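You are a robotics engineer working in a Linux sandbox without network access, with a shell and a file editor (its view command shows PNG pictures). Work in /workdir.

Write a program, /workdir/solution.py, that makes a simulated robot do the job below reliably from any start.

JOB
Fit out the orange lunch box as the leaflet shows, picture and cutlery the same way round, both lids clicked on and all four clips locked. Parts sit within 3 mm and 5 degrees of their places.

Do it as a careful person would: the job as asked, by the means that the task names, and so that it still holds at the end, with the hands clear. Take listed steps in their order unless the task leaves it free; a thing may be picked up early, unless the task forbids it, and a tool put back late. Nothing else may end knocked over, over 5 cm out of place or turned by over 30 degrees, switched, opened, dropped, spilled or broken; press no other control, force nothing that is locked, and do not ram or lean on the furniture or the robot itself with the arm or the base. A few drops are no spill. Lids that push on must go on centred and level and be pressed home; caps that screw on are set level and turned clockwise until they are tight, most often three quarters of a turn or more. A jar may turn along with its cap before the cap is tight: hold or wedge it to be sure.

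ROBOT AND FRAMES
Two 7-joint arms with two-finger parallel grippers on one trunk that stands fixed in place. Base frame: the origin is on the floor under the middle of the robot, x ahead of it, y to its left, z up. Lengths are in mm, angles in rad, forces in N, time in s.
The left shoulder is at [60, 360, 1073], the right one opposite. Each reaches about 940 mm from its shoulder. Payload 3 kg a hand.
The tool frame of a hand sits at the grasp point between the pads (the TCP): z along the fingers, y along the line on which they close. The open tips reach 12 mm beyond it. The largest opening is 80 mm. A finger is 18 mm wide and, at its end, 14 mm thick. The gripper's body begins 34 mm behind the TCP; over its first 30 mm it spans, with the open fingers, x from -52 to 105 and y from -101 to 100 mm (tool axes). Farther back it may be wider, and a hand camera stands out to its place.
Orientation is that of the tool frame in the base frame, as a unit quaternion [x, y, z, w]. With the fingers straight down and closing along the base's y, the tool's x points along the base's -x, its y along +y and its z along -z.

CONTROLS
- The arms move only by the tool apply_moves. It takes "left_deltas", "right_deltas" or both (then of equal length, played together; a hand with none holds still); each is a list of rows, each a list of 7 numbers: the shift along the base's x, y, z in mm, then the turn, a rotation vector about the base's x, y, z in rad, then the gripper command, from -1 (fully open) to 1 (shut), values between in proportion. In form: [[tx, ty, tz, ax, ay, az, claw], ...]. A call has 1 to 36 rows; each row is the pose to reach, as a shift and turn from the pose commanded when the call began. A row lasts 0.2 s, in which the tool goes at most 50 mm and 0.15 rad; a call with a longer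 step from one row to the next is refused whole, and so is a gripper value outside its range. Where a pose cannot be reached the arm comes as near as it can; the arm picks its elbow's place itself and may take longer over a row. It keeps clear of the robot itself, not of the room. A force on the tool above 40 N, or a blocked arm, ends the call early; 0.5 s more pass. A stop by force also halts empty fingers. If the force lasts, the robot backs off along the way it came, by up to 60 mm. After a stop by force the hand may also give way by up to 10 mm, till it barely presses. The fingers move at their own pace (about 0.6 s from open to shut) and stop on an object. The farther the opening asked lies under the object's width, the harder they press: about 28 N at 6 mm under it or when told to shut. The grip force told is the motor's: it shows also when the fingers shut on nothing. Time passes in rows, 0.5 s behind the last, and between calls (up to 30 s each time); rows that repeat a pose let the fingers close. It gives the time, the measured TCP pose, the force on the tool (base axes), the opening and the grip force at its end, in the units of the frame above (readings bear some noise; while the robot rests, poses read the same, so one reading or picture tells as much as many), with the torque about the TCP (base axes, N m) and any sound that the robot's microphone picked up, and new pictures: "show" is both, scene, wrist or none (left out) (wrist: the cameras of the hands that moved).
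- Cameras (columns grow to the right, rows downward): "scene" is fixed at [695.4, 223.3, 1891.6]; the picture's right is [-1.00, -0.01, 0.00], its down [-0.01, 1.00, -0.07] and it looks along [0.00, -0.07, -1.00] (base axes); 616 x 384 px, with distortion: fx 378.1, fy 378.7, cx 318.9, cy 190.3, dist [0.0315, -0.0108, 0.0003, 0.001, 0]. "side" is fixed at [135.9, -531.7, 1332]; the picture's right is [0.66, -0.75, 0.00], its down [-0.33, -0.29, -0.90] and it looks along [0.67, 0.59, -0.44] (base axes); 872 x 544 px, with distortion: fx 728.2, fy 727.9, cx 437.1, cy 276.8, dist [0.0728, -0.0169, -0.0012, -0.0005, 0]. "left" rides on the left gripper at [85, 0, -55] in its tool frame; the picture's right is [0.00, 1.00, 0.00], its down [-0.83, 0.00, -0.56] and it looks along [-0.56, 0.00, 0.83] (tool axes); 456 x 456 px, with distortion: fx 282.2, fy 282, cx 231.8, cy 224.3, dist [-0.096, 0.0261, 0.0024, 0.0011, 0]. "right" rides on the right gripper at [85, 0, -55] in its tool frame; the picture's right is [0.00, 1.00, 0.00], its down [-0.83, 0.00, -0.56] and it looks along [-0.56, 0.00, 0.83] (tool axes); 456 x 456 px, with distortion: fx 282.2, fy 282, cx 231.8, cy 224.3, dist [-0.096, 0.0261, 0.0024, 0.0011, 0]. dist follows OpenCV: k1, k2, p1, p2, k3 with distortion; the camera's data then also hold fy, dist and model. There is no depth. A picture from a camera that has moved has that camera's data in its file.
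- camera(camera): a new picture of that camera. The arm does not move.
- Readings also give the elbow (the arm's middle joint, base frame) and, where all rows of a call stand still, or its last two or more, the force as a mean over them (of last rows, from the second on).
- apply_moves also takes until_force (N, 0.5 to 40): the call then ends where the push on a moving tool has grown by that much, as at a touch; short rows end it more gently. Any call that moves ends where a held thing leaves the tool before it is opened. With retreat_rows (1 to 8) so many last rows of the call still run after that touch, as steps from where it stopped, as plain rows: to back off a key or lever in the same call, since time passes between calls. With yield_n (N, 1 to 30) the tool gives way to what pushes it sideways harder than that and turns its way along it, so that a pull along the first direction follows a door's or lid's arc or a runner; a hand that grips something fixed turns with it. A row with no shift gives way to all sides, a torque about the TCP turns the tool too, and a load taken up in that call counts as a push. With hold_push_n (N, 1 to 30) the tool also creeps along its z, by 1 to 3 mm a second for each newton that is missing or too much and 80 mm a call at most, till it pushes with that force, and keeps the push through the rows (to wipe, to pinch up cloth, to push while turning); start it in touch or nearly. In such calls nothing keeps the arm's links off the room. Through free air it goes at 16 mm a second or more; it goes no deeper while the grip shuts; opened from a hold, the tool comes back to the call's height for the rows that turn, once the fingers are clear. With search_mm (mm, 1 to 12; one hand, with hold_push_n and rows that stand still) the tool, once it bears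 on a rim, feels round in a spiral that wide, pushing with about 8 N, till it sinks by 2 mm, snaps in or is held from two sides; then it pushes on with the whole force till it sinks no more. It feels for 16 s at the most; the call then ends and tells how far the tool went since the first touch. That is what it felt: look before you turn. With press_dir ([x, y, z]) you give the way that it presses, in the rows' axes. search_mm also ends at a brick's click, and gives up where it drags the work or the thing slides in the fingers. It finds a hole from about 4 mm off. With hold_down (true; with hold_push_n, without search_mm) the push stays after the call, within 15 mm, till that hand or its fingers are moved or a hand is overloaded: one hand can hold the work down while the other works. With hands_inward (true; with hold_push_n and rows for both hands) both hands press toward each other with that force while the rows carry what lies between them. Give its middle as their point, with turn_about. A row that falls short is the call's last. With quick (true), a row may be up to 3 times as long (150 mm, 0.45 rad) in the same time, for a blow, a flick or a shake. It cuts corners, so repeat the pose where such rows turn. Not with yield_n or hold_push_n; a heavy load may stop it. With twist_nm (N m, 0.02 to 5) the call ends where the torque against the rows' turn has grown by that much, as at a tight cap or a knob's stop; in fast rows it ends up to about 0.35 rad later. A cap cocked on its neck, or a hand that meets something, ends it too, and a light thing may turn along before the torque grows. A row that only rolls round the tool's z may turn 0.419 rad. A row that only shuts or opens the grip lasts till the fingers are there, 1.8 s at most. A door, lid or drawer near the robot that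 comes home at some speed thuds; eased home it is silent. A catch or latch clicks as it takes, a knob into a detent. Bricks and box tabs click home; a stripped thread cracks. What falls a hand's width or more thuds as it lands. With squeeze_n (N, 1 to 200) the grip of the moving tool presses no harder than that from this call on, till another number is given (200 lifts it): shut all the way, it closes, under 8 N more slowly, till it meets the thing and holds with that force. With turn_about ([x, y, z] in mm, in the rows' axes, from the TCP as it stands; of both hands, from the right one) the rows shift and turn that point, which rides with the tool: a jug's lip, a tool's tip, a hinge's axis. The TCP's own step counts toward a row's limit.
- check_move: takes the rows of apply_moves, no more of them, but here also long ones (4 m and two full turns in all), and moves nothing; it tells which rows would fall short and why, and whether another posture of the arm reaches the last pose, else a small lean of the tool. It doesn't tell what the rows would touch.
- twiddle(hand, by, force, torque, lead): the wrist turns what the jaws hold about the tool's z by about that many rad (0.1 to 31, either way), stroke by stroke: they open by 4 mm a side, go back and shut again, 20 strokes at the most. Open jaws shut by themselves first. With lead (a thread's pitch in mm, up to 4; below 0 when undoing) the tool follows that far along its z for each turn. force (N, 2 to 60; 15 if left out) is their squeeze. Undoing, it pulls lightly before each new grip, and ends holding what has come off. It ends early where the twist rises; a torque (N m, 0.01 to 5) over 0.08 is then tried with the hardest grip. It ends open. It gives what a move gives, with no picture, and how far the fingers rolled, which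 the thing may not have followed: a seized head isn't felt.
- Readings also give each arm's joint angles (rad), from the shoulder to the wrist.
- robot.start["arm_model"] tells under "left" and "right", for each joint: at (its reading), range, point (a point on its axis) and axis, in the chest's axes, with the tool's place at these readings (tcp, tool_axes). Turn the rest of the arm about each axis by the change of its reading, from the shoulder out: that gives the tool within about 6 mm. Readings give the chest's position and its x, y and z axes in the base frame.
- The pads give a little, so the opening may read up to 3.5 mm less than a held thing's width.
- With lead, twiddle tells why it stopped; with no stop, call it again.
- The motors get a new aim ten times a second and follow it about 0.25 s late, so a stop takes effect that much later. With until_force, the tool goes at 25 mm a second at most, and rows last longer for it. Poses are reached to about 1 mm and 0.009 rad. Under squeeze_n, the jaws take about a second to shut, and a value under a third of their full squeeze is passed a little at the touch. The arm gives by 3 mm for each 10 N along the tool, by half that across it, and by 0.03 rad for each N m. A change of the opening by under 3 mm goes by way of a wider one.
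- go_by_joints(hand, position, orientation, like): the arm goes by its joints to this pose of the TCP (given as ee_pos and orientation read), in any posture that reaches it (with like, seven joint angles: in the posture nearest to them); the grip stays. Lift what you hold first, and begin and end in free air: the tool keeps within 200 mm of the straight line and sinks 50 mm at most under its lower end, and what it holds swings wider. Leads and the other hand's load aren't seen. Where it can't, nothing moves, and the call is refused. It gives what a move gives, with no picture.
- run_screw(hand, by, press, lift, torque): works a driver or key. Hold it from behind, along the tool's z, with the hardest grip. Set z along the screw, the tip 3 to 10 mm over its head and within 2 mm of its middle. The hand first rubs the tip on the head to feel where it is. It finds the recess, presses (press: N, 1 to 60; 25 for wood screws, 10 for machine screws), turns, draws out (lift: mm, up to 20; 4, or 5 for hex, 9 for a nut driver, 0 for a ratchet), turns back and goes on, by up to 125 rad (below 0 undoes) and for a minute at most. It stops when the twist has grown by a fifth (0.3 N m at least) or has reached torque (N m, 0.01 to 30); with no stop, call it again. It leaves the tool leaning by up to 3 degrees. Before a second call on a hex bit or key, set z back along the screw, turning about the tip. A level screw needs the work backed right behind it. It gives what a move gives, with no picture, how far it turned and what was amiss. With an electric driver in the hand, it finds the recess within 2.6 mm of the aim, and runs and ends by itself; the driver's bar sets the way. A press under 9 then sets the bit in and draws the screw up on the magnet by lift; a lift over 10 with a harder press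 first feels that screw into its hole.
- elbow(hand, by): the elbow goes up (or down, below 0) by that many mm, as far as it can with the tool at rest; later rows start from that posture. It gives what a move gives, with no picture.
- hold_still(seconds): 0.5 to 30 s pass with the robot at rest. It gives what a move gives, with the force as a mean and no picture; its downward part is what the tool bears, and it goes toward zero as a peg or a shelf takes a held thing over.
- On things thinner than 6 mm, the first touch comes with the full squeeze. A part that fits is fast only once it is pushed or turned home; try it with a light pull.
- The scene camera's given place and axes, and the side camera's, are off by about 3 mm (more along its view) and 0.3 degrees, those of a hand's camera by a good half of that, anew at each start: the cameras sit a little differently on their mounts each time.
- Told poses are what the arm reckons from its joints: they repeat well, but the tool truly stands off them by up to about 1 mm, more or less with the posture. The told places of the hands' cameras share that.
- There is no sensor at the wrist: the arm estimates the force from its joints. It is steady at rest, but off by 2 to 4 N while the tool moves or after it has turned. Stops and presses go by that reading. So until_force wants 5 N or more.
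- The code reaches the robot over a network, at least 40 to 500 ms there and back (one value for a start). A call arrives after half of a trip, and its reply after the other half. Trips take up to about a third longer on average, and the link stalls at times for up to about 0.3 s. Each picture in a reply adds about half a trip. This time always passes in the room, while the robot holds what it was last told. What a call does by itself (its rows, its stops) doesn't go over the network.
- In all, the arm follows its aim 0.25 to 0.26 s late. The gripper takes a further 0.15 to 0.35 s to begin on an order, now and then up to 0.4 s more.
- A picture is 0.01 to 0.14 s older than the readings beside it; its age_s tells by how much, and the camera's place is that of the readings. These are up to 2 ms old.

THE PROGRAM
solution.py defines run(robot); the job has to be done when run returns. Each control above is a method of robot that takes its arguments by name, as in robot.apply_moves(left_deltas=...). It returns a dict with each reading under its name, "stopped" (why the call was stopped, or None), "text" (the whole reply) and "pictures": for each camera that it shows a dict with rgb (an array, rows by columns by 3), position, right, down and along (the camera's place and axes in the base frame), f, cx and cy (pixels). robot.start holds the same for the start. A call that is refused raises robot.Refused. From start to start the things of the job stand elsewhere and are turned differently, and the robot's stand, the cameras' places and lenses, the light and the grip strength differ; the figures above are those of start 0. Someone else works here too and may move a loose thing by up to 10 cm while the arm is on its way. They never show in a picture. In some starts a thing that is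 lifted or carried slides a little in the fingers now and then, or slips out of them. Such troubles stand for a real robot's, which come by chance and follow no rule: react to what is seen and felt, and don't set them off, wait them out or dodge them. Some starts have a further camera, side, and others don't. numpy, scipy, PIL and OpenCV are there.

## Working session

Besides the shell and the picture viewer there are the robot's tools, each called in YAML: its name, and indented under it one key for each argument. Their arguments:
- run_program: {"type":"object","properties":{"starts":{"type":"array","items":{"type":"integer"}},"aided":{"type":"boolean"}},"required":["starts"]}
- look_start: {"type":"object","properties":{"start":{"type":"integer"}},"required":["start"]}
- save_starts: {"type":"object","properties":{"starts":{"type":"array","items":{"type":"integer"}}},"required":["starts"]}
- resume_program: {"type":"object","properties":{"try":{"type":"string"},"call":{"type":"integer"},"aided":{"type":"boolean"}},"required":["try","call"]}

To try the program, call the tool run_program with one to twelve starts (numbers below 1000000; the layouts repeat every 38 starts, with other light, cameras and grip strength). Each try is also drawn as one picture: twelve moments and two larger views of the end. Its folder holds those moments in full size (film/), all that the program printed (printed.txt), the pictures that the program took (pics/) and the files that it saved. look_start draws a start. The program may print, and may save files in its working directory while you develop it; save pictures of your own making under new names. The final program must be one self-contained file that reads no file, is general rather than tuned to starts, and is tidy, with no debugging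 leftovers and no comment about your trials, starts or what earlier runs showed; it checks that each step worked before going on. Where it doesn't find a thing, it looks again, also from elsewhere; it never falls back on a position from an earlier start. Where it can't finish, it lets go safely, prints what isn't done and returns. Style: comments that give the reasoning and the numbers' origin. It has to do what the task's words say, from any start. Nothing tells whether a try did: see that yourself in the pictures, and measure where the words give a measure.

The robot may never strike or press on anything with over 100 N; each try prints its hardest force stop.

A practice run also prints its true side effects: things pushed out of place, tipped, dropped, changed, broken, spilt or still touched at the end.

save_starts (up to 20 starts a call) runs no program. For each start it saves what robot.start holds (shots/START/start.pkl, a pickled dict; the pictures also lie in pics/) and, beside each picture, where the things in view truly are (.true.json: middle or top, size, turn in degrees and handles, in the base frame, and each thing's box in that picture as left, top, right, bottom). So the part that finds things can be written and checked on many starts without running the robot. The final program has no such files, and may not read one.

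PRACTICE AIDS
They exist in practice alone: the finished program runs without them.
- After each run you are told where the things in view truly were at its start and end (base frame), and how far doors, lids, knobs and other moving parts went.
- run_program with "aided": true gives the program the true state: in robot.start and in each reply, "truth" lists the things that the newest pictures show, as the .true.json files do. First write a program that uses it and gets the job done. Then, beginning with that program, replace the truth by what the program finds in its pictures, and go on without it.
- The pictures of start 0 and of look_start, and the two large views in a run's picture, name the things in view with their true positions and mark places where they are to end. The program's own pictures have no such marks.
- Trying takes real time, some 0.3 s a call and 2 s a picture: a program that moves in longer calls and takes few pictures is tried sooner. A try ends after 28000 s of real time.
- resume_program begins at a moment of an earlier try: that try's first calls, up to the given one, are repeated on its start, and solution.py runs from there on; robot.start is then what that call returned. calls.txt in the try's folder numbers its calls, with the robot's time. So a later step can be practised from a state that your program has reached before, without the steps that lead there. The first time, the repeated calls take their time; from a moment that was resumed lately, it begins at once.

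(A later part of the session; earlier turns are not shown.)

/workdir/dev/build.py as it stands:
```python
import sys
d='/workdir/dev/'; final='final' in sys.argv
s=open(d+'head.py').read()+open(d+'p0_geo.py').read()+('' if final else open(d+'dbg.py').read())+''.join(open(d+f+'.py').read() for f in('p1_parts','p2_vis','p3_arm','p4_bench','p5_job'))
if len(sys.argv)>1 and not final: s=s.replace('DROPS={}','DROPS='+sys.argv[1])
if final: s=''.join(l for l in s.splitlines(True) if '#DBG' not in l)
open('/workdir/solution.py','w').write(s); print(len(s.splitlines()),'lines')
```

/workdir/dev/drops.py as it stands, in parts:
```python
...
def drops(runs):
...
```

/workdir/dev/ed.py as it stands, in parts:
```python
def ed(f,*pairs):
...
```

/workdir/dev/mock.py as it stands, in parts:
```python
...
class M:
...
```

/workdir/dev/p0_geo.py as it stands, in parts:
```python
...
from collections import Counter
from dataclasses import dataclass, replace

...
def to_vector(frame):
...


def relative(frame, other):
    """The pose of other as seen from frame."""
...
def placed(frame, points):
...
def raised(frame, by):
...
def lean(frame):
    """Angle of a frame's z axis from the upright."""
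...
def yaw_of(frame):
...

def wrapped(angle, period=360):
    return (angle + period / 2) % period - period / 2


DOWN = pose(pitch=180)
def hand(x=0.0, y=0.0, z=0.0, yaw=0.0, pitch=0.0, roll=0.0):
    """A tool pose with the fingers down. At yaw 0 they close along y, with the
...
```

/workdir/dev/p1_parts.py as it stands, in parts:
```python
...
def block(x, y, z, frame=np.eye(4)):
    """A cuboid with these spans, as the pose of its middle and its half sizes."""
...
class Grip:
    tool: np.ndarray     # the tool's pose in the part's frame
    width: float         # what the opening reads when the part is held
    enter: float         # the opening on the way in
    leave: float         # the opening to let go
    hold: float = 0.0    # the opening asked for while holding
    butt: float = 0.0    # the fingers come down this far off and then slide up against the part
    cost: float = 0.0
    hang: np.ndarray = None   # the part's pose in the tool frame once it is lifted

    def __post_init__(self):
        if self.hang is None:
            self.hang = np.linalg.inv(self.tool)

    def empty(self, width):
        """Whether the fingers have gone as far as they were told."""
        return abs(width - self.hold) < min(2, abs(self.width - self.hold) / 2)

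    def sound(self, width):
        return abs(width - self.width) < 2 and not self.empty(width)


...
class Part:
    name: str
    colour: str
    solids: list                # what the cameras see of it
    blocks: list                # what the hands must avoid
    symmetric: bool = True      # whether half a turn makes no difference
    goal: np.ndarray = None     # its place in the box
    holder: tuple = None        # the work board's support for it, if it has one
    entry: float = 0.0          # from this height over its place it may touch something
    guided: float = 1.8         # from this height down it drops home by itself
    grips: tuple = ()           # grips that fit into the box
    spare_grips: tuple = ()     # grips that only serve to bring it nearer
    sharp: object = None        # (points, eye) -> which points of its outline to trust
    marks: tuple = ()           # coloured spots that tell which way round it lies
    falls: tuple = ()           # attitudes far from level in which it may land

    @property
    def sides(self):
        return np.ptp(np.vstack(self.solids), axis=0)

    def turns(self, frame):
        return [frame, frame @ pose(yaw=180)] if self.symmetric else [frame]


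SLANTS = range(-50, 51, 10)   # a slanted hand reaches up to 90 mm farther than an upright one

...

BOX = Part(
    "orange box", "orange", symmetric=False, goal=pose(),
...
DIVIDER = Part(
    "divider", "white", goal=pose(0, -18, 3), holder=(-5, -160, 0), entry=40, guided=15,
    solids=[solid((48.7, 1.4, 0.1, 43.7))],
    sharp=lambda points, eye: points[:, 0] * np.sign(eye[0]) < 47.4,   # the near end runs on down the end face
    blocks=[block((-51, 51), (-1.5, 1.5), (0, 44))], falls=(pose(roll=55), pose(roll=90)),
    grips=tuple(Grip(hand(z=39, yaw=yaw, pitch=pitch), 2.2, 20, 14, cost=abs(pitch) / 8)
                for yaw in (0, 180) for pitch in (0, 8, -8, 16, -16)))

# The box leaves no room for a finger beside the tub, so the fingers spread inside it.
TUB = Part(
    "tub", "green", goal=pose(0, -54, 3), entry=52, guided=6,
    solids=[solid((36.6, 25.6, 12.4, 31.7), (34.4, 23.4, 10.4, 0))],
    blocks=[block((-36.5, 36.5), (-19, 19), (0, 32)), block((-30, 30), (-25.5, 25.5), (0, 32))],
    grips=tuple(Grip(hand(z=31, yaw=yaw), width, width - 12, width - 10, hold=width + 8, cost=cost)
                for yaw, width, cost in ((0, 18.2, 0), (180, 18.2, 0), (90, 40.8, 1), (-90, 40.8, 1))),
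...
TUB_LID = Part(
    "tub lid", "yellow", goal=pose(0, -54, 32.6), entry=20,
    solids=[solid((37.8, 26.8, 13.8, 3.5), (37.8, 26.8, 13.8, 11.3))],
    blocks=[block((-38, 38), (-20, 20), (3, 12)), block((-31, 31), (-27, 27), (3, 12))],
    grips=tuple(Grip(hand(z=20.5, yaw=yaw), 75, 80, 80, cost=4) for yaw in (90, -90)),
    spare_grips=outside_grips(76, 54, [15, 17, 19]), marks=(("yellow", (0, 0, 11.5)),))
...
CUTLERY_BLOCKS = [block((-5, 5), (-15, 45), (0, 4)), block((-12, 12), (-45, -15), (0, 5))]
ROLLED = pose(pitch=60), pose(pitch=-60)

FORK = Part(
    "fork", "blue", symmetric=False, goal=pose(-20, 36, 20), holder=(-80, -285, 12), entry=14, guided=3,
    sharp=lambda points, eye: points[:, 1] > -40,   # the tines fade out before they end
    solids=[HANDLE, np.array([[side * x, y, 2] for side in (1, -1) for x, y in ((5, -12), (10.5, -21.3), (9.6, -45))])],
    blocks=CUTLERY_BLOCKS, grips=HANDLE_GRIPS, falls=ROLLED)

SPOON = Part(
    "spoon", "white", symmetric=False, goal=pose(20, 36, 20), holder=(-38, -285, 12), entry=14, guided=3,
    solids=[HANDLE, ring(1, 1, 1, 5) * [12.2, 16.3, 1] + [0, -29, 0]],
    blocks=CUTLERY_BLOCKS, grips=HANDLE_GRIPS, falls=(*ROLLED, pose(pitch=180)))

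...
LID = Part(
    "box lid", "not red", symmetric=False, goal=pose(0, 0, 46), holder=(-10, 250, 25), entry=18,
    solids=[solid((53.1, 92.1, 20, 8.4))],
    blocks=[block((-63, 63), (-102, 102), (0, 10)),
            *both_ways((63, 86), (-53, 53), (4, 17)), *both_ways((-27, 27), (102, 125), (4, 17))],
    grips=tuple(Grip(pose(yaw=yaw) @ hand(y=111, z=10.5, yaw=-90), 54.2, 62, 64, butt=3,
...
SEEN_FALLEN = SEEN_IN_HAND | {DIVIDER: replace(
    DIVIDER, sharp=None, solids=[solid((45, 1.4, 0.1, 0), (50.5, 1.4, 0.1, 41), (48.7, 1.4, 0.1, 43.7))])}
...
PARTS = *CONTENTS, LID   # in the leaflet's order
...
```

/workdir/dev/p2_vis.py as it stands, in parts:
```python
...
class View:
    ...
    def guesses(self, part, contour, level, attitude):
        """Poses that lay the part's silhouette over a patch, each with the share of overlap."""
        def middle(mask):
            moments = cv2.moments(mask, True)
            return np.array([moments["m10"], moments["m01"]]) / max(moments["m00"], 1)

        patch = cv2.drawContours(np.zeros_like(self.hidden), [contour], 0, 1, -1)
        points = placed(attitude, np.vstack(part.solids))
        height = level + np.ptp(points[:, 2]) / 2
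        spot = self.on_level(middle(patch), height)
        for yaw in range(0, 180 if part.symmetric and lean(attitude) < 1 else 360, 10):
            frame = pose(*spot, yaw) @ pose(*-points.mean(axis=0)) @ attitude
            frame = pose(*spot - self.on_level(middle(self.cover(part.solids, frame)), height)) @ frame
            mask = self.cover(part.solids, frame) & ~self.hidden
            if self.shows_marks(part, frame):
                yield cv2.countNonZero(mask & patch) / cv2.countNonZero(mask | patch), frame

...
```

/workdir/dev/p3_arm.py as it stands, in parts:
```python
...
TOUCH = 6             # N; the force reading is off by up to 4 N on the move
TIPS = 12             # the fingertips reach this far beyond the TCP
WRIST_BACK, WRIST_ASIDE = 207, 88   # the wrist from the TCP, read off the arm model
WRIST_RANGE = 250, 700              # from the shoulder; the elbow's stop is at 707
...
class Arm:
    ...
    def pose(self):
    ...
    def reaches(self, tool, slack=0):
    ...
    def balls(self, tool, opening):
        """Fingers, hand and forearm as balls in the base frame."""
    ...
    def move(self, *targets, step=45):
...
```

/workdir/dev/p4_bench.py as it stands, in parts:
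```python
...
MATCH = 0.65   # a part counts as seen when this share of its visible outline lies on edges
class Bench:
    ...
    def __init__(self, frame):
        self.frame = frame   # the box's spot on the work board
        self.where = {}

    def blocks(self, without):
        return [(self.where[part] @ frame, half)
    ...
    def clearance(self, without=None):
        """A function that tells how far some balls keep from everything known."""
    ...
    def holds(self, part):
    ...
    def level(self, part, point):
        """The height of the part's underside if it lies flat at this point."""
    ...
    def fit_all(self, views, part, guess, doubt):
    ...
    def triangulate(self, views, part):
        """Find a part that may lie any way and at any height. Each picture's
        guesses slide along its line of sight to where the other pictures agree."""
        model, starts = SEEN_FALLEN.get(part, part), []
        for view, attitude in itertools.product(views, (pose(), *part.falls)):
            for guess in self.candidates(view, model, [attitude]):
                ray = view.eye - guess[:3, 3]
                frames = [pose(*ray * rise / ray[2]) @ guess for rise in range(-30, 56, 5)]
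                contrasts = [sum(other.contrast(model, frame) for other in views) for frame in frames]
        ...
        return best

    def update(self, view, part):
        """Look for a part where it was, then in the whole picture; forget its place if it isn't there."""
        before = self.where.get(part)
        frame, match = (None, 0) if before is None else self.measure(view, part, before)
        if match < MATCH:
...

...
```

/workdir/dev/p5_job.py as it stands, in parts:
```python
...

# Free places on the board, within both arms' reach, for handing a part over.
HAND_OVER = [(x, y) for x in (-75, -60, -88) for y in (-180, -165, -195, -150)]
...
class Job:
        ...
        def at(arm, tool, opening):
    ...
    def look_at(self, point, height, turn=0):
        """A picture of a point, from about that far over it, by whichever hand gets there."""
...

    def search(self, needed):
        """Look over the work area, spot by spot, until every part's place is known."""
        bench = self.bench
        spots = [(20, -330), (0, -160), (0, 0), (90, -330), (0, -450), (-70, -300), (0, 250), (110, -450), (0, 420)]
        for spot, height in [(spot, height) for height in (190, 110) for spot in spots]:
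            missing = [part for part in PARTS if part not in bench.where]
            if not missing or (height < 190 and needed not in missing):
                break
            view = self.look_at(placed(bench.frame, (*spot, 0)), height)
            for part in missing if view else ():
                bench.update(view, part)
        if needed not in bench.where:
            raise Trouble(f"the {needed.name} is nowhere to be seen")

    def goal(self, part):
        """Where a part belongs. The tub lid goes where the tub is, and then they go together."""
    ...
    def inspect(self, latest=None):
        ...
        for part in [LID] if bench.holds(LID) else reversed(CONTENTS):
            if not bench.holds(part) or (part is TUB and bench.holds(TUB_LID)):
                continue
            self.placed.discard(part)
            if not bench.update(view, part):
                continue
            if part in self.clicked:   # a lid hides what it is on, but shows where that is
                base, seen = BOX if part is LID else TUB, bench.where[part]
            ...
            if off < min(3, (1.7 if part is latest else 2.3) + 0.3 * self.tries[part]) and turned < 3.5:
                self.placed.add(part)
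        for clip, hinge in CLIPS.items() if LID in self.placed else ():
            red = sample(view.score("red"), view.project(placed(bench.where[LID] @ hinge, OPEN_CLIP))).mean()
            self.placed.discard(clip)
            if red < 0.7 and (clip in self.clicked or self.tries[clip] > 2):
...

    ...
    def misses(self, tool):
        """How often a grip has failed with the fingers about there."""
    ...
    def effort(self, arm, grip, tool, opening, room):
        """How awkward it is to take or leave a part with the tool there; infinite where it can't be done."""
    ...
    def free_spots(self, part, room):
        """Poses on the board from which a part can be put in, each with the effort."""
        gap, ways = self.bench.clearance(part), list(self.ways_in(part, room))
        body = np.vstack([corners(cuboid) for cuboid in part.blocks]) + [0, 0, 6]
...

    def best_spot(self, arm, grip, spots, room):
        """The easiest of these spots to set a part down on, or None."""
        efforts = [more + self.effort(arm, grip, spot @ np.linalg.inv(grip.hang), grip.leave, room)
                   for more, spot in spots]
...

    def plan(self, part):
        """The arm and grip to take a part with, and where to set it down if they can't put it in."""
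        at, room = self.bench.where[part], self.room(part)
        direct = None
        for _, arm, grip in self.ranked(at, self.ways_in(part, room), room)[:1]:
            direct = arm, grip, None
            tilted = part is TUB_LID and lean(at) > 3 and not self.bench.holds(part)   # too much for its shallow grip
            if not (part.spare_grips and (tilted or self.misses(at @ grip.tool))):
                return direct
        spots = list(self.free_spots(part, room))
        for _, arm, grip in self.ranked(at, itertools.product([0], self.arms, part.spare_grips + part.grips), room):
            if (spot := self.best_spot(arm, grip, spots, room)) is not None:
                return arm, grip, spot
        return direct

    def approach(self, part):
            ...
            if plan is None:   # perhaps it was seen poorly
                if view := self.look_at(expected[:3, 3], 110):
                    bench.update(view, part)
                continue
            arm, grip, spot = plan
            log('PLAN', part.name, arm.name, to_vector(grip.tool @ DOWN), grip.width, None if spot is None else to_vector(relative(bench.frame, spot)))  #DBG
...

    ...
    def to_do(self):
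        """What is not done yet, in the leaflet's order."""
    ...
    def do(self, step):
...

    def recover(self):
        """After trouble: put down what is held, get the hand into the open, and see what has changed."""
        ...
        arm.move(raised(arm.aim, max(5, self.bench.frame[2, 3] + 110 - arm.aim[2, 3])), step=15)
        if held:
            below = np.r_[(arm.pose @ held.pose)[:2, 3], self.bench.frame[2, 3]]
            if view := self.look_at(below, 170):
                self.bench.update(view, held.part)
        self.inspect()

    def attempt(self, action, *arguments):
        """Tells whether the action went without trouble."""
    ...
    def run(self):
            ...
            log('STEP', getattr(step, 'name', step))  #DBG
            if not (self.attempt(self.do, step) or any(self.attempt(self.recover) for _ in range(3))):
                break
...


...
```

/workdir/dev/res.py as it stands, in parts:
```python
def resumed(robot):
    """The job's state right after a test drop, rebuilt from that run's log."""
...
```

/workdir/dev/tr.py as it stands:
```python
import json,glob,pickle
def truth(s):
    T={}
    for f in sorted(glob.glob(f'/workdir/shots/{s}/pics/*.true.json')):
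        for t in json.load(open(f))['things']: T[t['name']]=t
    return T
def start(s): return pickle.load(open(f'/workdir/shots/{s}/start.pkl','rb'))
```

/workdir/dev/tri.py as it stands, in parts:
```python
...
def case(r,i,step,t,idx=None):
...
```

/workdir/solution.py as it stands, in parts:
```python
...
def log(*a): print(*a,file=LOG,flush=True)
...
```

```bash
cd /workdir/dev && python3 - <<'E'
from ed import *
ed('p0_geo.py','''def wrapped(''','''def rolled_about_x(frame):
    """How far a frame has rolled about its own x axis from the nearest to upright that it can be."""
    return np.degrees(np.arctan2(frame[2, 1], frame[2, 2]))


def rolled_about_y(frame):
    return rolled_about_x(frame @ pose(yaw=90))


def wrapped(''')
ed('p0_geo.py','dataclass, replace','dataclass, field, replace')
ed('p1_parts.py','''    hang: np.ndarray = None   # the part's pose in the tool frame once it is lifted
''','''    play: float = 2.0    # how far the opening may read off the width
    hang: np.ndarray = None   # the part's pose in the tool frame once it is lifted
    release: np.ndarray = field(default_factory=pose)   # its pose over a spot where it is set down
''','''abs(width - self.width) < 2 and''','''abs(width - self.width) < self.play and''',
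'''in which it may land
''','''in which it may land
    rescue: object = None       # pose -> the spare grips for when it has fallen
''',
'''BOX = Part(''','''def fallen_divider_grips(frame):
    """The box narrows downward, so the divider can't lie flat in it, only lean. Where it lies flat, it is
    taken by its long edges and laid in. Where it leans, a wide pinch over its top edge rights it."""
    roll = rolled_about_x(frame)
    _, top_y, top_z = placed(pose(roll=roll), (0, 0, 44))
    for x, yaw, pitch in itertools.product((0, 15, -15, 32, -32), (0, 180), (0, 8, -8)):
        cost = abs(x) / 10 + abs(pitch) / 8
        if abs(roll) < 65:
            for deep in (14, 10):
                run = deep * np.tan(np.radians(roll))
                tool = pose(roll=-roll) @ hand(x, top_y + run / 2, top_z - deep + TIPS, yaw, pitch)
                yield Grip(tool, 2.2, abs(run) + 10, 14, cost=cost - deep / 4, release=DIVIDER.goal,
                           hang=np.linalg.inv(hand(x, 0, top_z - deep + TIPS, yaw, pitch)))
        else:
            tool = pose(roll=-roll) @ hand(x, top_y / 2, min(top_z, 0) + TIPS - 1, yaw, pitch)
            laid = pose(0, -27, 34, 180 * (roll > 0), roll=roll) @ pose(z=-44)   # its top edge by the guides
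            yield Grip(tool, abs(top_y), 54, 50, cost=cost, play=4, release=laid)


def fallen_handle_grips(frame):
    """Upright pinches anywhere along a handle. They leave a rolled piece as it is or turn it on
    edge; the hand then leans by 20 degrees as it lets go, so that the piece settles face up."""
    roll = rolled_about_y(frame)
    held = roll if abs(roll) < 45 else np.copysign(90, roll)
    left = held - np.clip(held, -20, 20)
    release = pose(z=12 * abs(np.sin(np.radians(left))), pitch=left)   # the head reaches 12 mm to each side
    for y, yaw, pitch, back in itertools.product((16, 4, 28, -6, 38), (90, -90), SLANTS, (8, 11)):
        tool = hand(y=y, yaw=yaw, pitch=pitch) @ pose(z=-back)
        yield Grip(pose(z=2, pitch=-roll) @ tool, 7, 16, 30, play=4.5, release=release,
                   cost=abs(y - 10) / 15 + abs(pitch) / 15 + back / 3, hang=relative(tool, pose(pitch=held) @ pose(z=-2)))


BOX = Part(''','''    grips=tuple(Grip(hand(z=39, yaw=yaw, pitch=pitch), 2.2, 20, 14, cost=abs(pitch) / 8)
                for yaw in (0, 180) for pitch in (0, 8, -8, 16, -16)))
''','''    grips=tuple(Grip(hand(z=39, yaw=yaw, pitch=pitch), 2.2, 20, 14, cost=abs(pitch) / 8, release=pose(0, -50, 3))
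                for yaw in (0, 180) for pitch in (0, 8, -8, 16, -16)),
    falls=(pose(roll=55), pose(roll=90)), rescue=fallen_divider_grips)
''',''' (0, 44))], falls=(pose(roll=55), pose(roll=90)),''',''' (0, 44))],''',
'ROLLED = pose(pitch=60), pose(pitch=-60)','CUTLERY_FALLS = pose(pitch=60), pose(pitch=-60), pose(roll=50), pose(roll=-50)',
'falls=ROLLED)','falls=CUTLERY_FALLS, rescue=fallen_handle_grips)','falls=(*ROLLED, pose(pitch=180)))','falls=(*CUTLERY_FALLS, pose(pitch=180)), rescue=fallen_handle_grips)',
'''SLANTS = range(-50, 51, 10) ''','''TIPS = 12                     # the fingertips reach this far beyond the TCP
SLANTS = range(-50, 51, 10) ''')
ed('p3_arm.py','''TIPS = 12             # the fingertips reach this far beyond the TCP
''','')
ed('p2_vis.py','''        height = level + np.ptp(points[:, 2]) / 2
''','''        height = level + attitude[2, 3] + np.ptp(points[:, 2]) / 2
''')
ed('p4_bench.py','''        self.where = {}
''','''        self.where = {}
        self.astray = set()  # parts that have fallen and don't lie flat
''','(pose(), *part.falls)','(pose(), pose(z=45), *part.falls)',
'''    def update(self, view, part):
        """Look for a part where it was, then in the whole picture; forget its place if it isn't there."""
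        before = self.where.get(part)
''','''    def locate(self, views, part):
        """Note where several pictures show a part; tells whether they do."""
        self.astray.discard(part)
        frame = self.triangulate(views, part)
        if frame is None:
            return any(self.update(view, part) for view in views)
        if part in (FORK, SPOON) and abs(roll := rolled_about_y(frame)) < 15:   # so little roll doesn't show
            frame = frame @ pose(pitch=-roll)
        flat = pose(*frame[:2, 3], self.level(part, frame[:3, 3]), yaw_of(frame))
        if lean(frame) < 4 and frame[2, 3] < flat[2, 3] + 2.5:
            frame = flat
        else:
            self.astray.add(part)
        lowest = placed(frame, np.vstack(SEEN_FALLEN.get(part, part).solids))[:, 2].min()
        self.where[part] = raised(frame, np.clip(self.frame[2, 3] - lowest, 0, 2) if part in self.astray else 0)
        return True

    def update(self, view, part):
        """Look for a part where it was, then in the whole picture; forget its place if it isn't there."""
        before = self.where.get(part)
        if part in self.astray:
            self.where[part], match, _ = self.fit_all([view], part, before, (0.5, 0.5, 0.5, 0.5, 0.5, 0.5))
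            log('  still', part.name, '%.2f' % match)  #DBG
            if match > MATCH - 0.15:   # what it lies on hides some edges
                return True
            self.astray.discard(part)
''')
ed('p5_job.py','''    def search(self, needed):
        """Look over the work area, spot by spot, until every part's place is known."""
        bench = self.bench
        spots = [(20, -330), (0, -160), (0, 0), (90, -330), (0, -450), (-70, -300), (0, 250), (110, -450), (0, 420)]
        for spot, height in [(spot, height) for height in (190, 110) for spot in spots]:
            missing = [part for part in PARTS if part not in bench.where]
            if not missing or (height < 190 and needed not in missing):
                break
            view = self.look_at(placed(bench.frame, (*spot, 0)), height)
            for part in missing if view else ():
                bench.update(view, part)
        if needed not in bench.where:
            raise''','''    def survey(self, part, point):
        """Look round a point from three sides for a part that may lie any way; tells whether it is there."""
        point, height = np.r_[point[:2], self.bench.frame[2, 3]], 230 if part is LID else 150
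        views = [self.look_at(point, height, turn) for turn in (70, 0, -70)]
        return self.bench.locate([view for view in views if view], part)

    def search(self, needed):
        """Look over the work area, spot by spot, until every part's place is known."""
        bench = self.bench
        spots = [placed(bench.frame, (*spot, 0)) for spot in SEARCH]
        for height, spot in itertools.product((190, 110), spots):
            missing = [part for part in PARTS if part not in bench.where]
            if not missing or (height < 190 and needed not in missing):
                break
            view = self.look_at(spot, height)
            for part in missing if view else ():
                bench.update(view, part)
        if needed not in bench.where and not any(self.survey(needed, spot) for spot in spots):
            raise''','''# Free places on the board,''','''# Spots whose pictures together cover the work area, from the box's spot.
SEARCH = (20, -330), (0, -160), (0, 0), (90, -330), (0, -450), (-70, -300), (0, 250), (110, -450), (0, 420)

# Free places on the board,''',
'''            if not bench.holds(part) or (part is TUB and bench.holds(TUB_LID)):
                continue
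            self.placed.discard(part)
            if not bench.update(view, part):
                continue
''','''            if not bench.holds(part) or (part is TUB and (bench.holds(TUB_LID) or TUB_LID in self.clicked)):
                continue
            self.placed.discard(part)
            if not (bench.update(view, part) or self.survey(part, self.goal(part)[:3, 3])):
                continue
''','''                self.placed.add(part)
        for clip''','''                self.placed.add(part)
            elif part in bench.astray:   # it may hide the others, which are looked at once it is put right
                break
        for clip''',
'''        """Poses on the board from which a part can be put in, each with the effort."""
''','''        """Places from which a part can be put in, each with the effort. The
        divider stands safely only in the box, and the lid has room only on its block."""
        if part in (DIVIDER, LID):
            yield 0, self.bench.where[BOX] if part is DIVIDER else self.bench.frame @ pose(*LID.holder)
            return
''','''        """The easiest of these spots to set a part down on, or None."""
''','''        """The pose to let a part go in at the easiest of these spots, or None."""
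        spots = [(more, spot @ grip.release) for more, spot in spots]
''','''        direct = None
''','''        spare = tuple(part.rescue(at)) if part.rescue else part.spare_grips
        direct = None
''','''            if not (part.spare_grips and (tilted or self.misses(at @ grip.tool))):
''','''            if not tilted and self.misses(at @ grip.tool) < 2:
''','''self.arms, part.spare_grips + part.grips), room)''','''self.arms, spare + part.grips), room)''',
'''                return arm, grip, spot
        return direct''','''                return arm, grip, None if grip.release is part.goal else spot
        return direct''',
'''                if view := self.look_at(expected[:3, 3], 110):
                    bench.update(view, part)
                continue
''','''                self.survey(part, expected[:3, 3])
                continue
''','''        self.placed.discard(part)
        arm.move(raised(arm.aim, 20), step=7)''','''        self.placed.discard(part)
        bench.astray.discard(part)
        arm.move(raised(arm.aim, 20), step=7)''',
'''    def recover(self):''','''    def recover(self, step):''',
'''        if held:
            below = np.r_[(arm.pose @ held.pose)[:2, 3], self.bench.frame[2, 3]]
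            if view := self.look_at(below, 170):
                self.bench.update(view, held.part)
''','''        last = self.bench.where.get(step, arm.pose @ held.pose if held else None)
        if last is not None and step not in self.placed:
            self.survey(step, last[:3, 3])
''','self.attempt(self.recover)','self.attempt(self.recover, step)')
E
cat > exp.py <<'E'
def run(robot):
    j,part=resumed(robot); j.attempt(j.recover,part); j.find_box=lambda:0; globals()['TRIES']=4; j.run(); print('left:',[p.name for p in j.to_do()])
E
cat > rb <<'E'
#!/bin/bash
cd /workdir/dev; python3 build.py; cat res.py exp.py >> ../solution.py
E
chmod +x rb; python3 build.py; python3 plans.py 0 10 19 25; python3 mock.py 3; ./rb
```

```text
1520 lines
0 L1 r0>-88,-180,90 l1 r434>-88,-150,-90 l0 L1 R2 L3 L0
10 L0 r0 r485>-88,-150,180 l0 L1 L1 L0
19 L0 l0 r56>-75,-150,30 l1 L1 L1 L0
25 L0 r0 r1 L1 L1 L0
The lunch box is fitted out and locked.
3 divider 0.6 tub 0.2 tub lid 0.2 fork 0.1 spoon 0.0 box lid 0.3 calls 166 pics 26 9 s
1520 lines
```

resume_program:
  try: "044_start102"
  call: 32
  aided: true

```text
start 102: the program ran to its end; ended at 488 s after 240 calls; force stops 0; side effects: none; picture: runs/048_start102/film.png
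truly, at the start (base frame, mm): lunch box divider middle [730.0, 25.0, 791.0], turned -90.0 degrees; pickle tub middle [743.0, -275.0, 776.0], turned -51.0 degrees; small spoon middle [697.0, -100.0, 784.0], turned -90.0 degrees; small fork middle [655.0, -100.0, 783.0], turned -90.0 degrees; pickle tub lid middle [811.0, -65.0, 775.0], turned -95.0 degrees; balloon lunch box lid middle [725.0, 435.0, 799.0], turned -90.0 degrees; purple lunch box left end clip middle [745.0, -430.0, 932.0], turned to -0.0 degrees (shut 0.0, open 110.0); purple lunch box near side clip middle [685.0, -534.0, 932.0], turned to -0.0 degrees (shut 0.0, open 110.0); orange lunch box right end clip middle [725.0, 321.0, 805.0], turned to 110.0 degrees (shut 0.0, open 110.0); orange lunch box middle [735.0, 185.0, 794.0], turned -90.0 degrees; lunch box work board middle [715.0, 185.0, 779.0], turned -90.0 degrees; purple lunch box lid middle [750.0, -530.0, 941.0], turned -87.0 degrees; purple lunch box middle [750.0, -530.0, 915.0], turned -87.0 degrees; orange lunch box near side clip middle [650.0, 435.0, 805.0], turned to 110.0 degrees (shut 0.0, open 110.0); purple lunch box far side clip middle [814.0, -527.0, 932.0], turned to -0.0 degrees (shut 0.0, open 110.0); lunch box leaflet middle [929.0, 199.0, 893.0], turned -90.0 degrees
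truly, at the end (base frame, mm): lunch box divider middle [736.0, 50.0, 778.0], turned -95.0 degrees; pickle tub middle [743.0, -275.0, 776.0], turned -51.0 degrees; small spoon middle [697.0, -100.0, 784.0], turned -90.0 degrees; small fork middle [655.0, -100.0, 783.0], turned -90.0 degrees; pickle tub lid middle [811.0, -65.0, 775.0], turned -95.0 degrees; balloon lunch box lid middle [725.0, 435.0, 799.0], turned -90.0 degrees; purple lunch box near side clip middle [685.0, -534.0, 932.0], turned to -0.0 degrees (shut 0.0, open 110.0); orange lunch box near side clip middle [650.0, 435.0, 805.0], turned to 110.0 degrees (shut 0.0, open 110.0); purple lunch box left end clip middle [745.0, -430.0, 932.0], turned to -0.0 degrees (shut 0.0, open 110.0); purple lunch box lid middle [750.0, -530.0, 941.0], turned -87.0 degrees; purple lunch box middle [750.0, -530.0, 915.0], turned -87.0 degrees; orange lunch box left end clip middle [725.0, 548.0, 805.0], turned to 110.0 degrees (shut 0.0, open 110.0); orange lunch box right end clip middle [725.0, 321.0, 805.0], turned to 110.0 degrees (shut 0.0, open 110.0); purple lunch box far side clip middle [814.0, -527.0, 932.0], turned to -0.0 degrees (shut 0.0, open 110.0)
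truly, parts that move: purple lunch box left end clip turns from 0 (shut) to 110 (open) degrees: -0 at the start, -0 to -0 on the way, -0 at the end; purple lunch box near side clip turns from 0 (shut) to 110 (open) degrees: -0 at the start, -0 to -0 on the way, -0 at the end; orange lunch box right end clip turns from 0 (shut) to 110 (open) degrees: 110 at the start, 110 to 110 on the way, 110 at the end; orange lunch box near side clip turns from 0 (shut) to 110 (open) degrees: 110 at the start, 110 to 110 on the way, 110 at the end; purple lunch box far side clip turns from 0 (shut) to 110 (open) degrees: -0 at the start, -0 to -0 on the way, -0 at the end; orange lunch box far side clip turns from 0 (shut) to 110 (open) degrees: 110 at the start, 110 to 110 on the way, 110 at the end; orange lunch box left end clip turns from 0 (shut) to 110 (open) degrees: 110 at the start, 110 to 110 on the way, 110 at the end; right bench cupboard door turns from 0 (shut) to 108 (open) degrees: 0 at the start, 0 to 0 on the way, 0 at the end
neither hand can take the divider as it lies
neither hand can take the divider as it lies
neither hand can take the divider as it lies
left: ['divider']
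```

resume_program:
  try: "044_start103"
  call: 31
  aided: true

```text
start 103: the program ran to its end; ended at 560 s after 237 calls; force stops 0; side effects: none; picture: runs/049_start103/film.png
truly, at the start (base frame, mm): lunch box divider middle [680.0, -25.0, 791.0], turned -90.0 degrees; pickle tub middle [814.0, -125.0, 776.0], turned 13.0 degrees; small spoon middle [647.0, -150.0, 784.0], turned -90.0 degrees; small fork middle [605.0, -150.0, 783.0], turned -90.0 degrees; pickle tub lid middle [616.0, -266.0, 771.0], turned -75.0 degrees; balloon lunch box lid middle [675.0, 385.0, 799.0], turned -90.0 degrees; purple lunch box left end clip middle [695.0, -480.0, 932.0], turned to -0.0 degrees (shut 0.0, open 110.0); purple lunch box near side clip middle [635.0, -584.0, 932.0], turned to -0.0 degrees (shut 0.0, open 110.0); orange lunch box right end clip middle [675.0, 271.0, 805.0], turned to 110.0 degrees (shut 0.0, open 110.0); purple lunch box lid middle [700.0, -580.0, 941.0], turned -87.0 degrees; purple lunch box middle [700.0, -580.0, 915.0], turned -87.0 degrees; orange lunch box middle [685.0, 135.0, 794.0], turned -90.0 degrees; orange lunch box near side clip middle [600.0, 385.0, 805.0], turned to 110.0 degrees (shut 0.0, open 110.0); lunch box work board middle [665.0, 135.0, 779.0], turned -90.0 degrees; orange lunch box far side clip middle [750.0, 385.0, 805.0], turned to 110.0 degrees (shut 0.0, open 110.0); lunch box leaflet middle [879.0, 149.0, 893.0], turned -90.0 degrees
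truly, at the end (base frame, mm): lunch box divider middle [686.0, 83.0, 787.0], turned -91.0 degrees; pickle tub middle [814.0, -125.0, 776.0], turned 13.0 degrees; small spoon middle [647.0, -150.0, 784.0], turned -90.0 degrees; small fork middle [605.0, -150.0, 783.0], turned -90.0 degrees; pickle tub lid middle [616.0, -266.0, 771.0], turned -75.0 degrees; balloon lunch box lid middle [675.0, 385.0, 799.0], turned -90.0 degrees; purple lunch box near side clip middle [635.0, -584.0, 932.0], turned to -0.0 degrees (shut 0.0, open 110.0); orange lunch box near side clip middle [600.0, 385.0, 805.0], turned to 110.0 degrees (shut 0.0, open 110.0); purple lunch box left end clip middle [695.0, -480.0, 932.0], turned to -0.0 degrees (shut 0.0, open 110.0); purple lunch box lid middle [700.0, -580.0, 941.0], turned -87.0 degrees; purple lunch box middle [700.0, -580.0, 915.0], turned -87.0 degrees; orange lunch box left end clip middle [675.0, 498.0, 805.0], turned to 110.0 degrees (shut 0.0, open 110.0); orange lunch box right end clip middle [675.0, 271.0, 805.0], turned to 110.0 degrees (shut 0.0, open 110.0); orange lunch box far side clip middle [750.0, 385.0, 805.0], turned to 110.0 degrees (shut 0.0, open 110.0)
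truly, parts that move: purple lunch box left end clip turns from 0 (shut) to 110 (open) degrees: -0 at the start, -0 to -0 on the way, -0 at the end; purple lunch box near side clip turns from 0 (shut) to 110 (open) degrees: -0 at the start, -0 to -0 on the way, -0 at the end; orange lunch box right end clip turns from 0 (shut) to 110 (open) degrees: 110 at the start, 110 to 110 on the way, 110 at the end; orange lunch box near side clip turns from 0 (shut) to 110 (open) degrees: 110 at the start, 110 to 110 on the way, 110 at the end; orange lunch box far side clip turns from 0 (shut) to 110 (open) degrees: 110 at the start, 110 to 110 on the way, 110 at the end; pink lunch box right end clip turns from 0 (shut) to 110 (open) degrees: -0 at the start, -0 to -0 on the way, -0 at the end; right bench cupboard door turns from 0 (shut) to 108 (open) degrees: 0 at the start, 0 to 0 on the way, 0 at the end; orange lunch box left end clip turns from 0 (shut) to 110 (open) degrees: 110 at the start, 110 to 110 on the way, 110 at the end
neither hand can take the divider as it lies
neither hand can take the divider as it lies
neither hand can take the divider as it lies
left: ['divider']
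```

```bash
cd /workdir/dev && ./lg 048 | grep -m2 triang; ./lg 049 | grep -m2 triang; python3 build.py; cat > cases.py <<'E'
from tri import *
out=[]
for r,i,step,t in sum([drops(a) for a in ('044*','047*','046*115')],[]):
    if t is None: continue
    V,b,part,F=case(r,i,step,t)
    if F is not None:
        b.triangulate=lambda *a:F; b.locate(V,part); out.append((r,step,b.frame,{p.name:w for p,w in b.where.items()},bool(b.astray)))
pickle.dump(out,open('cases.pkl','wb'))
E
python3 cases.py | awk '/None/ || /spoon/'
cat > pc.py <<'E'
from mock import *
import pickle
np.set_printoptions(suppress=True,precision=0,linewidth=200)
for r,step,O,W,astray in pickle.load(open('/workdir/dev/cases.pkl','rb')):
    if sys.argv[1:] and not any(a==step or a==r[9:]+step for a in sys.argv[1:]): continue
    j=Job(M(0)); b=j.bench; b.frame=O; b.where={p:W[p.name] for p in (BOX,*PARTS) if p.name in W}; part=[p for p in PARTS if p.name==step][0]
    if astray: b.astray.add(part)
    t=time.time(); p=j.plan(part); at=b.where[part]
    print(r,step,astray,to_vector(relative(O,at)),'->',p and (p[0].name,to_vector(relative(O,at@p[1].tool)@DOWN),p[1].enter,None if p[2] is None else to_vector(relative(O,p[2]))),'%.0fs'%(time.time()-t))
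    if p is None:
        room=j.room(part); G=list(part.rescue(at)) if part.rescue else list(part.spare_grips)
        for arm in j.arms:
            R=[(room(arm,at@g.tool,g.enter),k) for k,g in enumerate(G) if arm.reaches(at@g.tool)]
            if R:
                gap,k=max(R); g=G[k]; B=arm.balls(at@g.tool,g.enter); c=b.clearance(part); w=min(B,key=lambda x:c(x[None]))
                print('   ',arm.name,'best gap %.1f'%gap,to_vector(relative(O,at@g.tool)@DOWN),'at',w[:3]-O[:3,3],w[3],'spots',len(S:=list(j.free_spots(part,room))),['%.1f'%room(arm,s@g.release@np.linalg.inv(g.hang),g.leave) for _,s in S[:3]])
E
python3 pc.py
```

```text
 triangulate divider 0.97 (array([3.4, -114.1, 1. , 69. , -3.3, -4.1]), np.float64(69.0))
 triangulate divider 0.98 (array([3.3, -114.5, 1.1, 69. , -3.1, -4.3]), np.float64(69.0))
 triangulate divider 0.95 (array([2.1, -34.3, 3.3, 51.6, -1.2, -1.6]), np.float64(52.0))
 triangulate divider 0.96 (array([1.9, -34.4, 4.2, 51.1, -1.1, -1.6]), np.float64(51.0))
1520 lines
047_start118 spoon [31, 33] [ -37. -250.   15.] [1. 4.] 0.95 [-0.1 -0.  -0.8  0.1] 6s
047_start119 spoon [51, 52, 54] [  2. -43.  49.] [2. 3.] 0.84 [ 0.4 -0.5 -1.  -0.5] 11s
047_start120 spoon [33, 35, 48] [17. 27. 27.] [-13.  35.] 0.65 None 21s
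047_start121 spoon [27, 28, 30] [  1. -72.  50.] [0. 5.] 0.87 [0.  0.5 1.  1.1] 19s
047_start122 spoon [64, 65, 67] [  -4. -112.   35.] [ 0. 55.] 0.95 [-1.1  0.3  1.7 -0.2] 17s
047_start123 spoon [36, 38, 53] [ -30. -275.    2.] [ 59. 179.] 0.84 [-0.6 -0.1 -0.4 -1.2] 11s
047_start124 spoon [22, 24] [ -18. -160.   15.] [0. 0.] 0.96 [-0.4  0.3  0.8  1.1] 9s
047_start125 spoon [36, 38, 39] [ -53. -250.   12.] [-12.  25.] 0.96 [ 1.3  0.5 -1.7 -0.5] 9s
044_start100 divider True [   2.  -60.    3.   -0.  -81. -158.] -> ('left', array([  2., -34.,  27.,  -0.,   1.,   2.]), np.float64(29.534339855704506), None) 0s
044_start101 divider False [ -1. -55.   3.   0.   0.   1.] -> ('left', array([ -1., -55.,  42.,   0.,  -0.,   1.]), 20, None) 0s
044_start102 divider True [   4. -114.    1.   69.   -3.   -4.] -> None 0s
    left best gap -3.5 [ -30. -132.   12.   -0.    0.  175.] at [ -36. -102.   56.] 10.0 spots 1 ['-1.3']
    right best gap -3.5 [ -30. -132.   12.   -0.    0.  175.] at [ -36. -102.   56.] 10.0 spots 1 ['-1.3']
044_start103 divider True [ -0. -34.   5.  51.  -1.  -2.] -> ('left', array([ -1., -63.,  35.,  -0.,  -0.,  -2.]), np.float64(22.387426886394252), None) 0s
044_start104 divider True [ -4. -36.   9.  -0.  -1.   0.] -> ('left', array([ -4., -36.,  48.,  -0.,  -1.,   0.]), 20, None) 0s
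044_start105 divider False [ -2. -36.   3.   0.   0.  -0.] -> ('left', array([ -2., -36.,  42.,  -0.,  -0.,  -0.]), 20, None) 0s
047_start118 fork False [-107. -260.    0.    0.    0.  -31.] -> ('right', array([-105., -256.,   13.,    0.,   -0.,   59.]), 16, array([ -88., -150.,    0.,    0.,    0.,    0.])) 1s
047_start118 spoon True [ -37. -250.   11.   -4.   -0.    1.] -> ('right', array([ -37., -233.,   23.,   -3.,    3.,   91.]), 18, array([ -88., -150.,    0.,    0.,    0.,    0.])) 1s
047_start118 box lid False [-3. 72. 46.  0.  0. -0.] -> ('left', array([ -2., 183.,  56.,  -0.,  -0., -90.]), 62, None) 0s
047_start119 fork True [-20.  26.  22.   5. -20. -29.] -> ('left', array([  -2.,   62.,   40.,  -21.,  -12., -117.]), 16, array([ -88., -150.,    0.,    0.,    0.,  120.])) 6s
047_start119 spoon True [  3. -43.  45.   2.   0.   2.] -> ('left', array([  2., -27.,  59.,   2.,   2., -88.]), 18, None) 0s
047_start119 box lid True [ -4. 172.  39.  -6.  -1.  -1.] -> ('left', array([-5., 63., 61., -5.,  4., 89.]), 62, array([-10., 250.,  25.,   0.,   0.,   0.])) 0s
047_start119 box lid True [ -67. -201.   30.   16.   13.  -93.] -> ('right', array([-178., -197.,   39.,   18.,   -1.,   -4.]), 62, None) 0s
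047_start120 fork True [ -26. -101.   -2.   94.    5.  -98.] -> ('left', array([  -6., -130.,   23.,    2.,    4.,  -53.]), 16, array([ -88., -195.,   11.,  -36.,   63.,   52.])) 1s
047_start120 box lid False [-3. 64. 46.  0.  0. -0.] -> ('left', array([ -2., 175.,  56.,  -0.,  -0., -90.]), 62, None) 0s
047_start121 fork True [-20.  28.  21. -25.   3. -13.] -> ('left', array([ -16.,   46.,   26.,  -14.,  -11., -102.]), 16, array([ -88., -195.,    0.,    0.,    0.,    0.])) 1s
047_start121 spoon True [  1. -72.  48.  -6.   0.  -1.] -> ('left', array([  1., -55.,  57.,  -5.,  -5., -91.]), 18, None) 0s
047_start121 box lid True [ -5. 179.  41.  -6.  -0.  -2.] -> ('left', array([-9., 70., 62., -4.,  4., 88.]), 62, array([-10., 250.,  25.,   0.,   0.,   0.])) 0s
047_start122 fork True [-24.  29.  24. -21.  26. -17.] -> None 7s
    left best gap 3.4 [-23.  29.  38. -16.  20.  76.] at [-51.  41.  51.] 0.0 spots 97 ['-8.1', '-8.1', '-8.1']
    right best gap 1.8 [-24.  23.  39.   4.  -5.  77.] at [-56.  19.  52.] 0.0 spots 97 ['-12.3', '-22.2', '-12.3']
047_start122 spoon True [  -5. -109.   35.   55.    0.    0.] -> ('right', array([  -5., -104.,   65.,   43.,  -43.,   83.]), 16, array([ -88., -195.,    0.,    0.,    0.,    0.])) 1s
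047_start122 box lid True [ -8. 166.  40.  -6.  -1.   0.] -> ('left', array([-8., 57., 61., -5.,  3., 90.]), 62, array([-10., 250.,  25.,   0.,   0.,   0.])) 0s
047_start123 fork True [-36. -53.  47.  -1. -18.   0.] -> None 1s
    left best gap -0.8 [-36. -59.  60.  -1.  -1. -90.] at [-58. -50.  48.] 0.0 spots 101 ['-7.9', '-7.9', '-23.6']
    right best gap -2.9 [-36. -66.  58.  30. -30.  86.] at [-54. -65.  48.] 4.0 spots 101 ['-24.7', '-24.7', '-29.4']
047_start123 spoon True [ -30. -274.    5.   88. -156.    3.] -> None 1s
    left best gap -3.6 [ -68. -252.   11.   -8.  -30.  -30.] at [ -54. -246.    7.] 4.0 spots 101 ['-26.5', '-29.6', '-3.0']
    right best gap -3.6 [ -68. -252.   11.   -8.  -30.  -30.] at [ -54. -246.    7.] 4.0 spots 101 ['-26.5', '-29.6', '-3.0']
047_start123 box lid True [ -6. 143.  41.  -6.  -1.   1.] -> ('left', array([-4., 34., 63., -6.,  4., 91.]), 62, array([-10., 250.,  25.,   0.,   0.,   0.])) 0s
047_start124 tub lid False [  24. -228.    0.    0.    0.  166.] -> ('right', array([  24., -228.,   20.,    0.,   -0.,   76.]), 80, None) 0s
047_start124 fork True [-37. -54.  48.  -1.  -0.   1.] -> ('left', array([-37., -38.,  61.,  -0.,  -0., -89.]), 18, None) 0s
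047_start124 spoon True [ -18. -159.   12.   -0.    0.   -0.] -> ('left', array([ -18., -143.,   22.,   -0.,   -0.,  -90.]), 18, None) 0s
047_start124 box lid False [-2. 82. 46.  0.  0. -2.] -> ('left', array([  1., 193.,  56.,  -0.,  -0., -92.]), 62, None) 0s
047_start125 fork True [ -57. -256.    8.  -42.  -73.  -35.] -> ('right', array([ -30., -231.,   14.,    1.,   -2.,   40.]), 16, array([ -88., -150.,   11.,  -36.,  -63.,  -52.])) 1s
047_start125 spoon True [ -52. -248.    8.   15.   19.   -9.] -> None 2s
    left best gap -20.9 [ -43. -208.   28.  -24.  -19. -100.] at [-48. -93.  51.] 22.0 spots 90 ['-25.5', '-11.5', '-10.2']
    right best gap 17.2 [ -44. -213.   30.    2.   -3.   78.] at [ -54. -220.   17.] 0.0 spots 90 ['-10.2', '-8.4', '-8.7']
047_start125 box lid False [-1. 54. 46.  0.  0. -2.] -> ('left', array([  4., 165.,  56.,  -0.,  -0., -92.]), 62, None) 0s
046_start115 tub False [  65. -272.    0.    0.    0.   97.] -> ('left', array([  65., -272.,   31.,   -0.,   -0.,  -83.]), 6.199999999999999, None) 0s
046_start115 tub lid True [  6. -64.  37. -20.  34. 168.] -> None 1s
    left best gap -1.2 [  1. -64.  58. -35.  15.  79.] at [-55. -57.  47.] 0.0 spots 84 ['-3.8', '2.5', '3.3']
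    right best gap -1.4 [  1. -64.  58.   9. -33.  87.] at [-55. -70.  44.] 0.0 spots 84 ['-25.9', '-5.0', '3.9']
```

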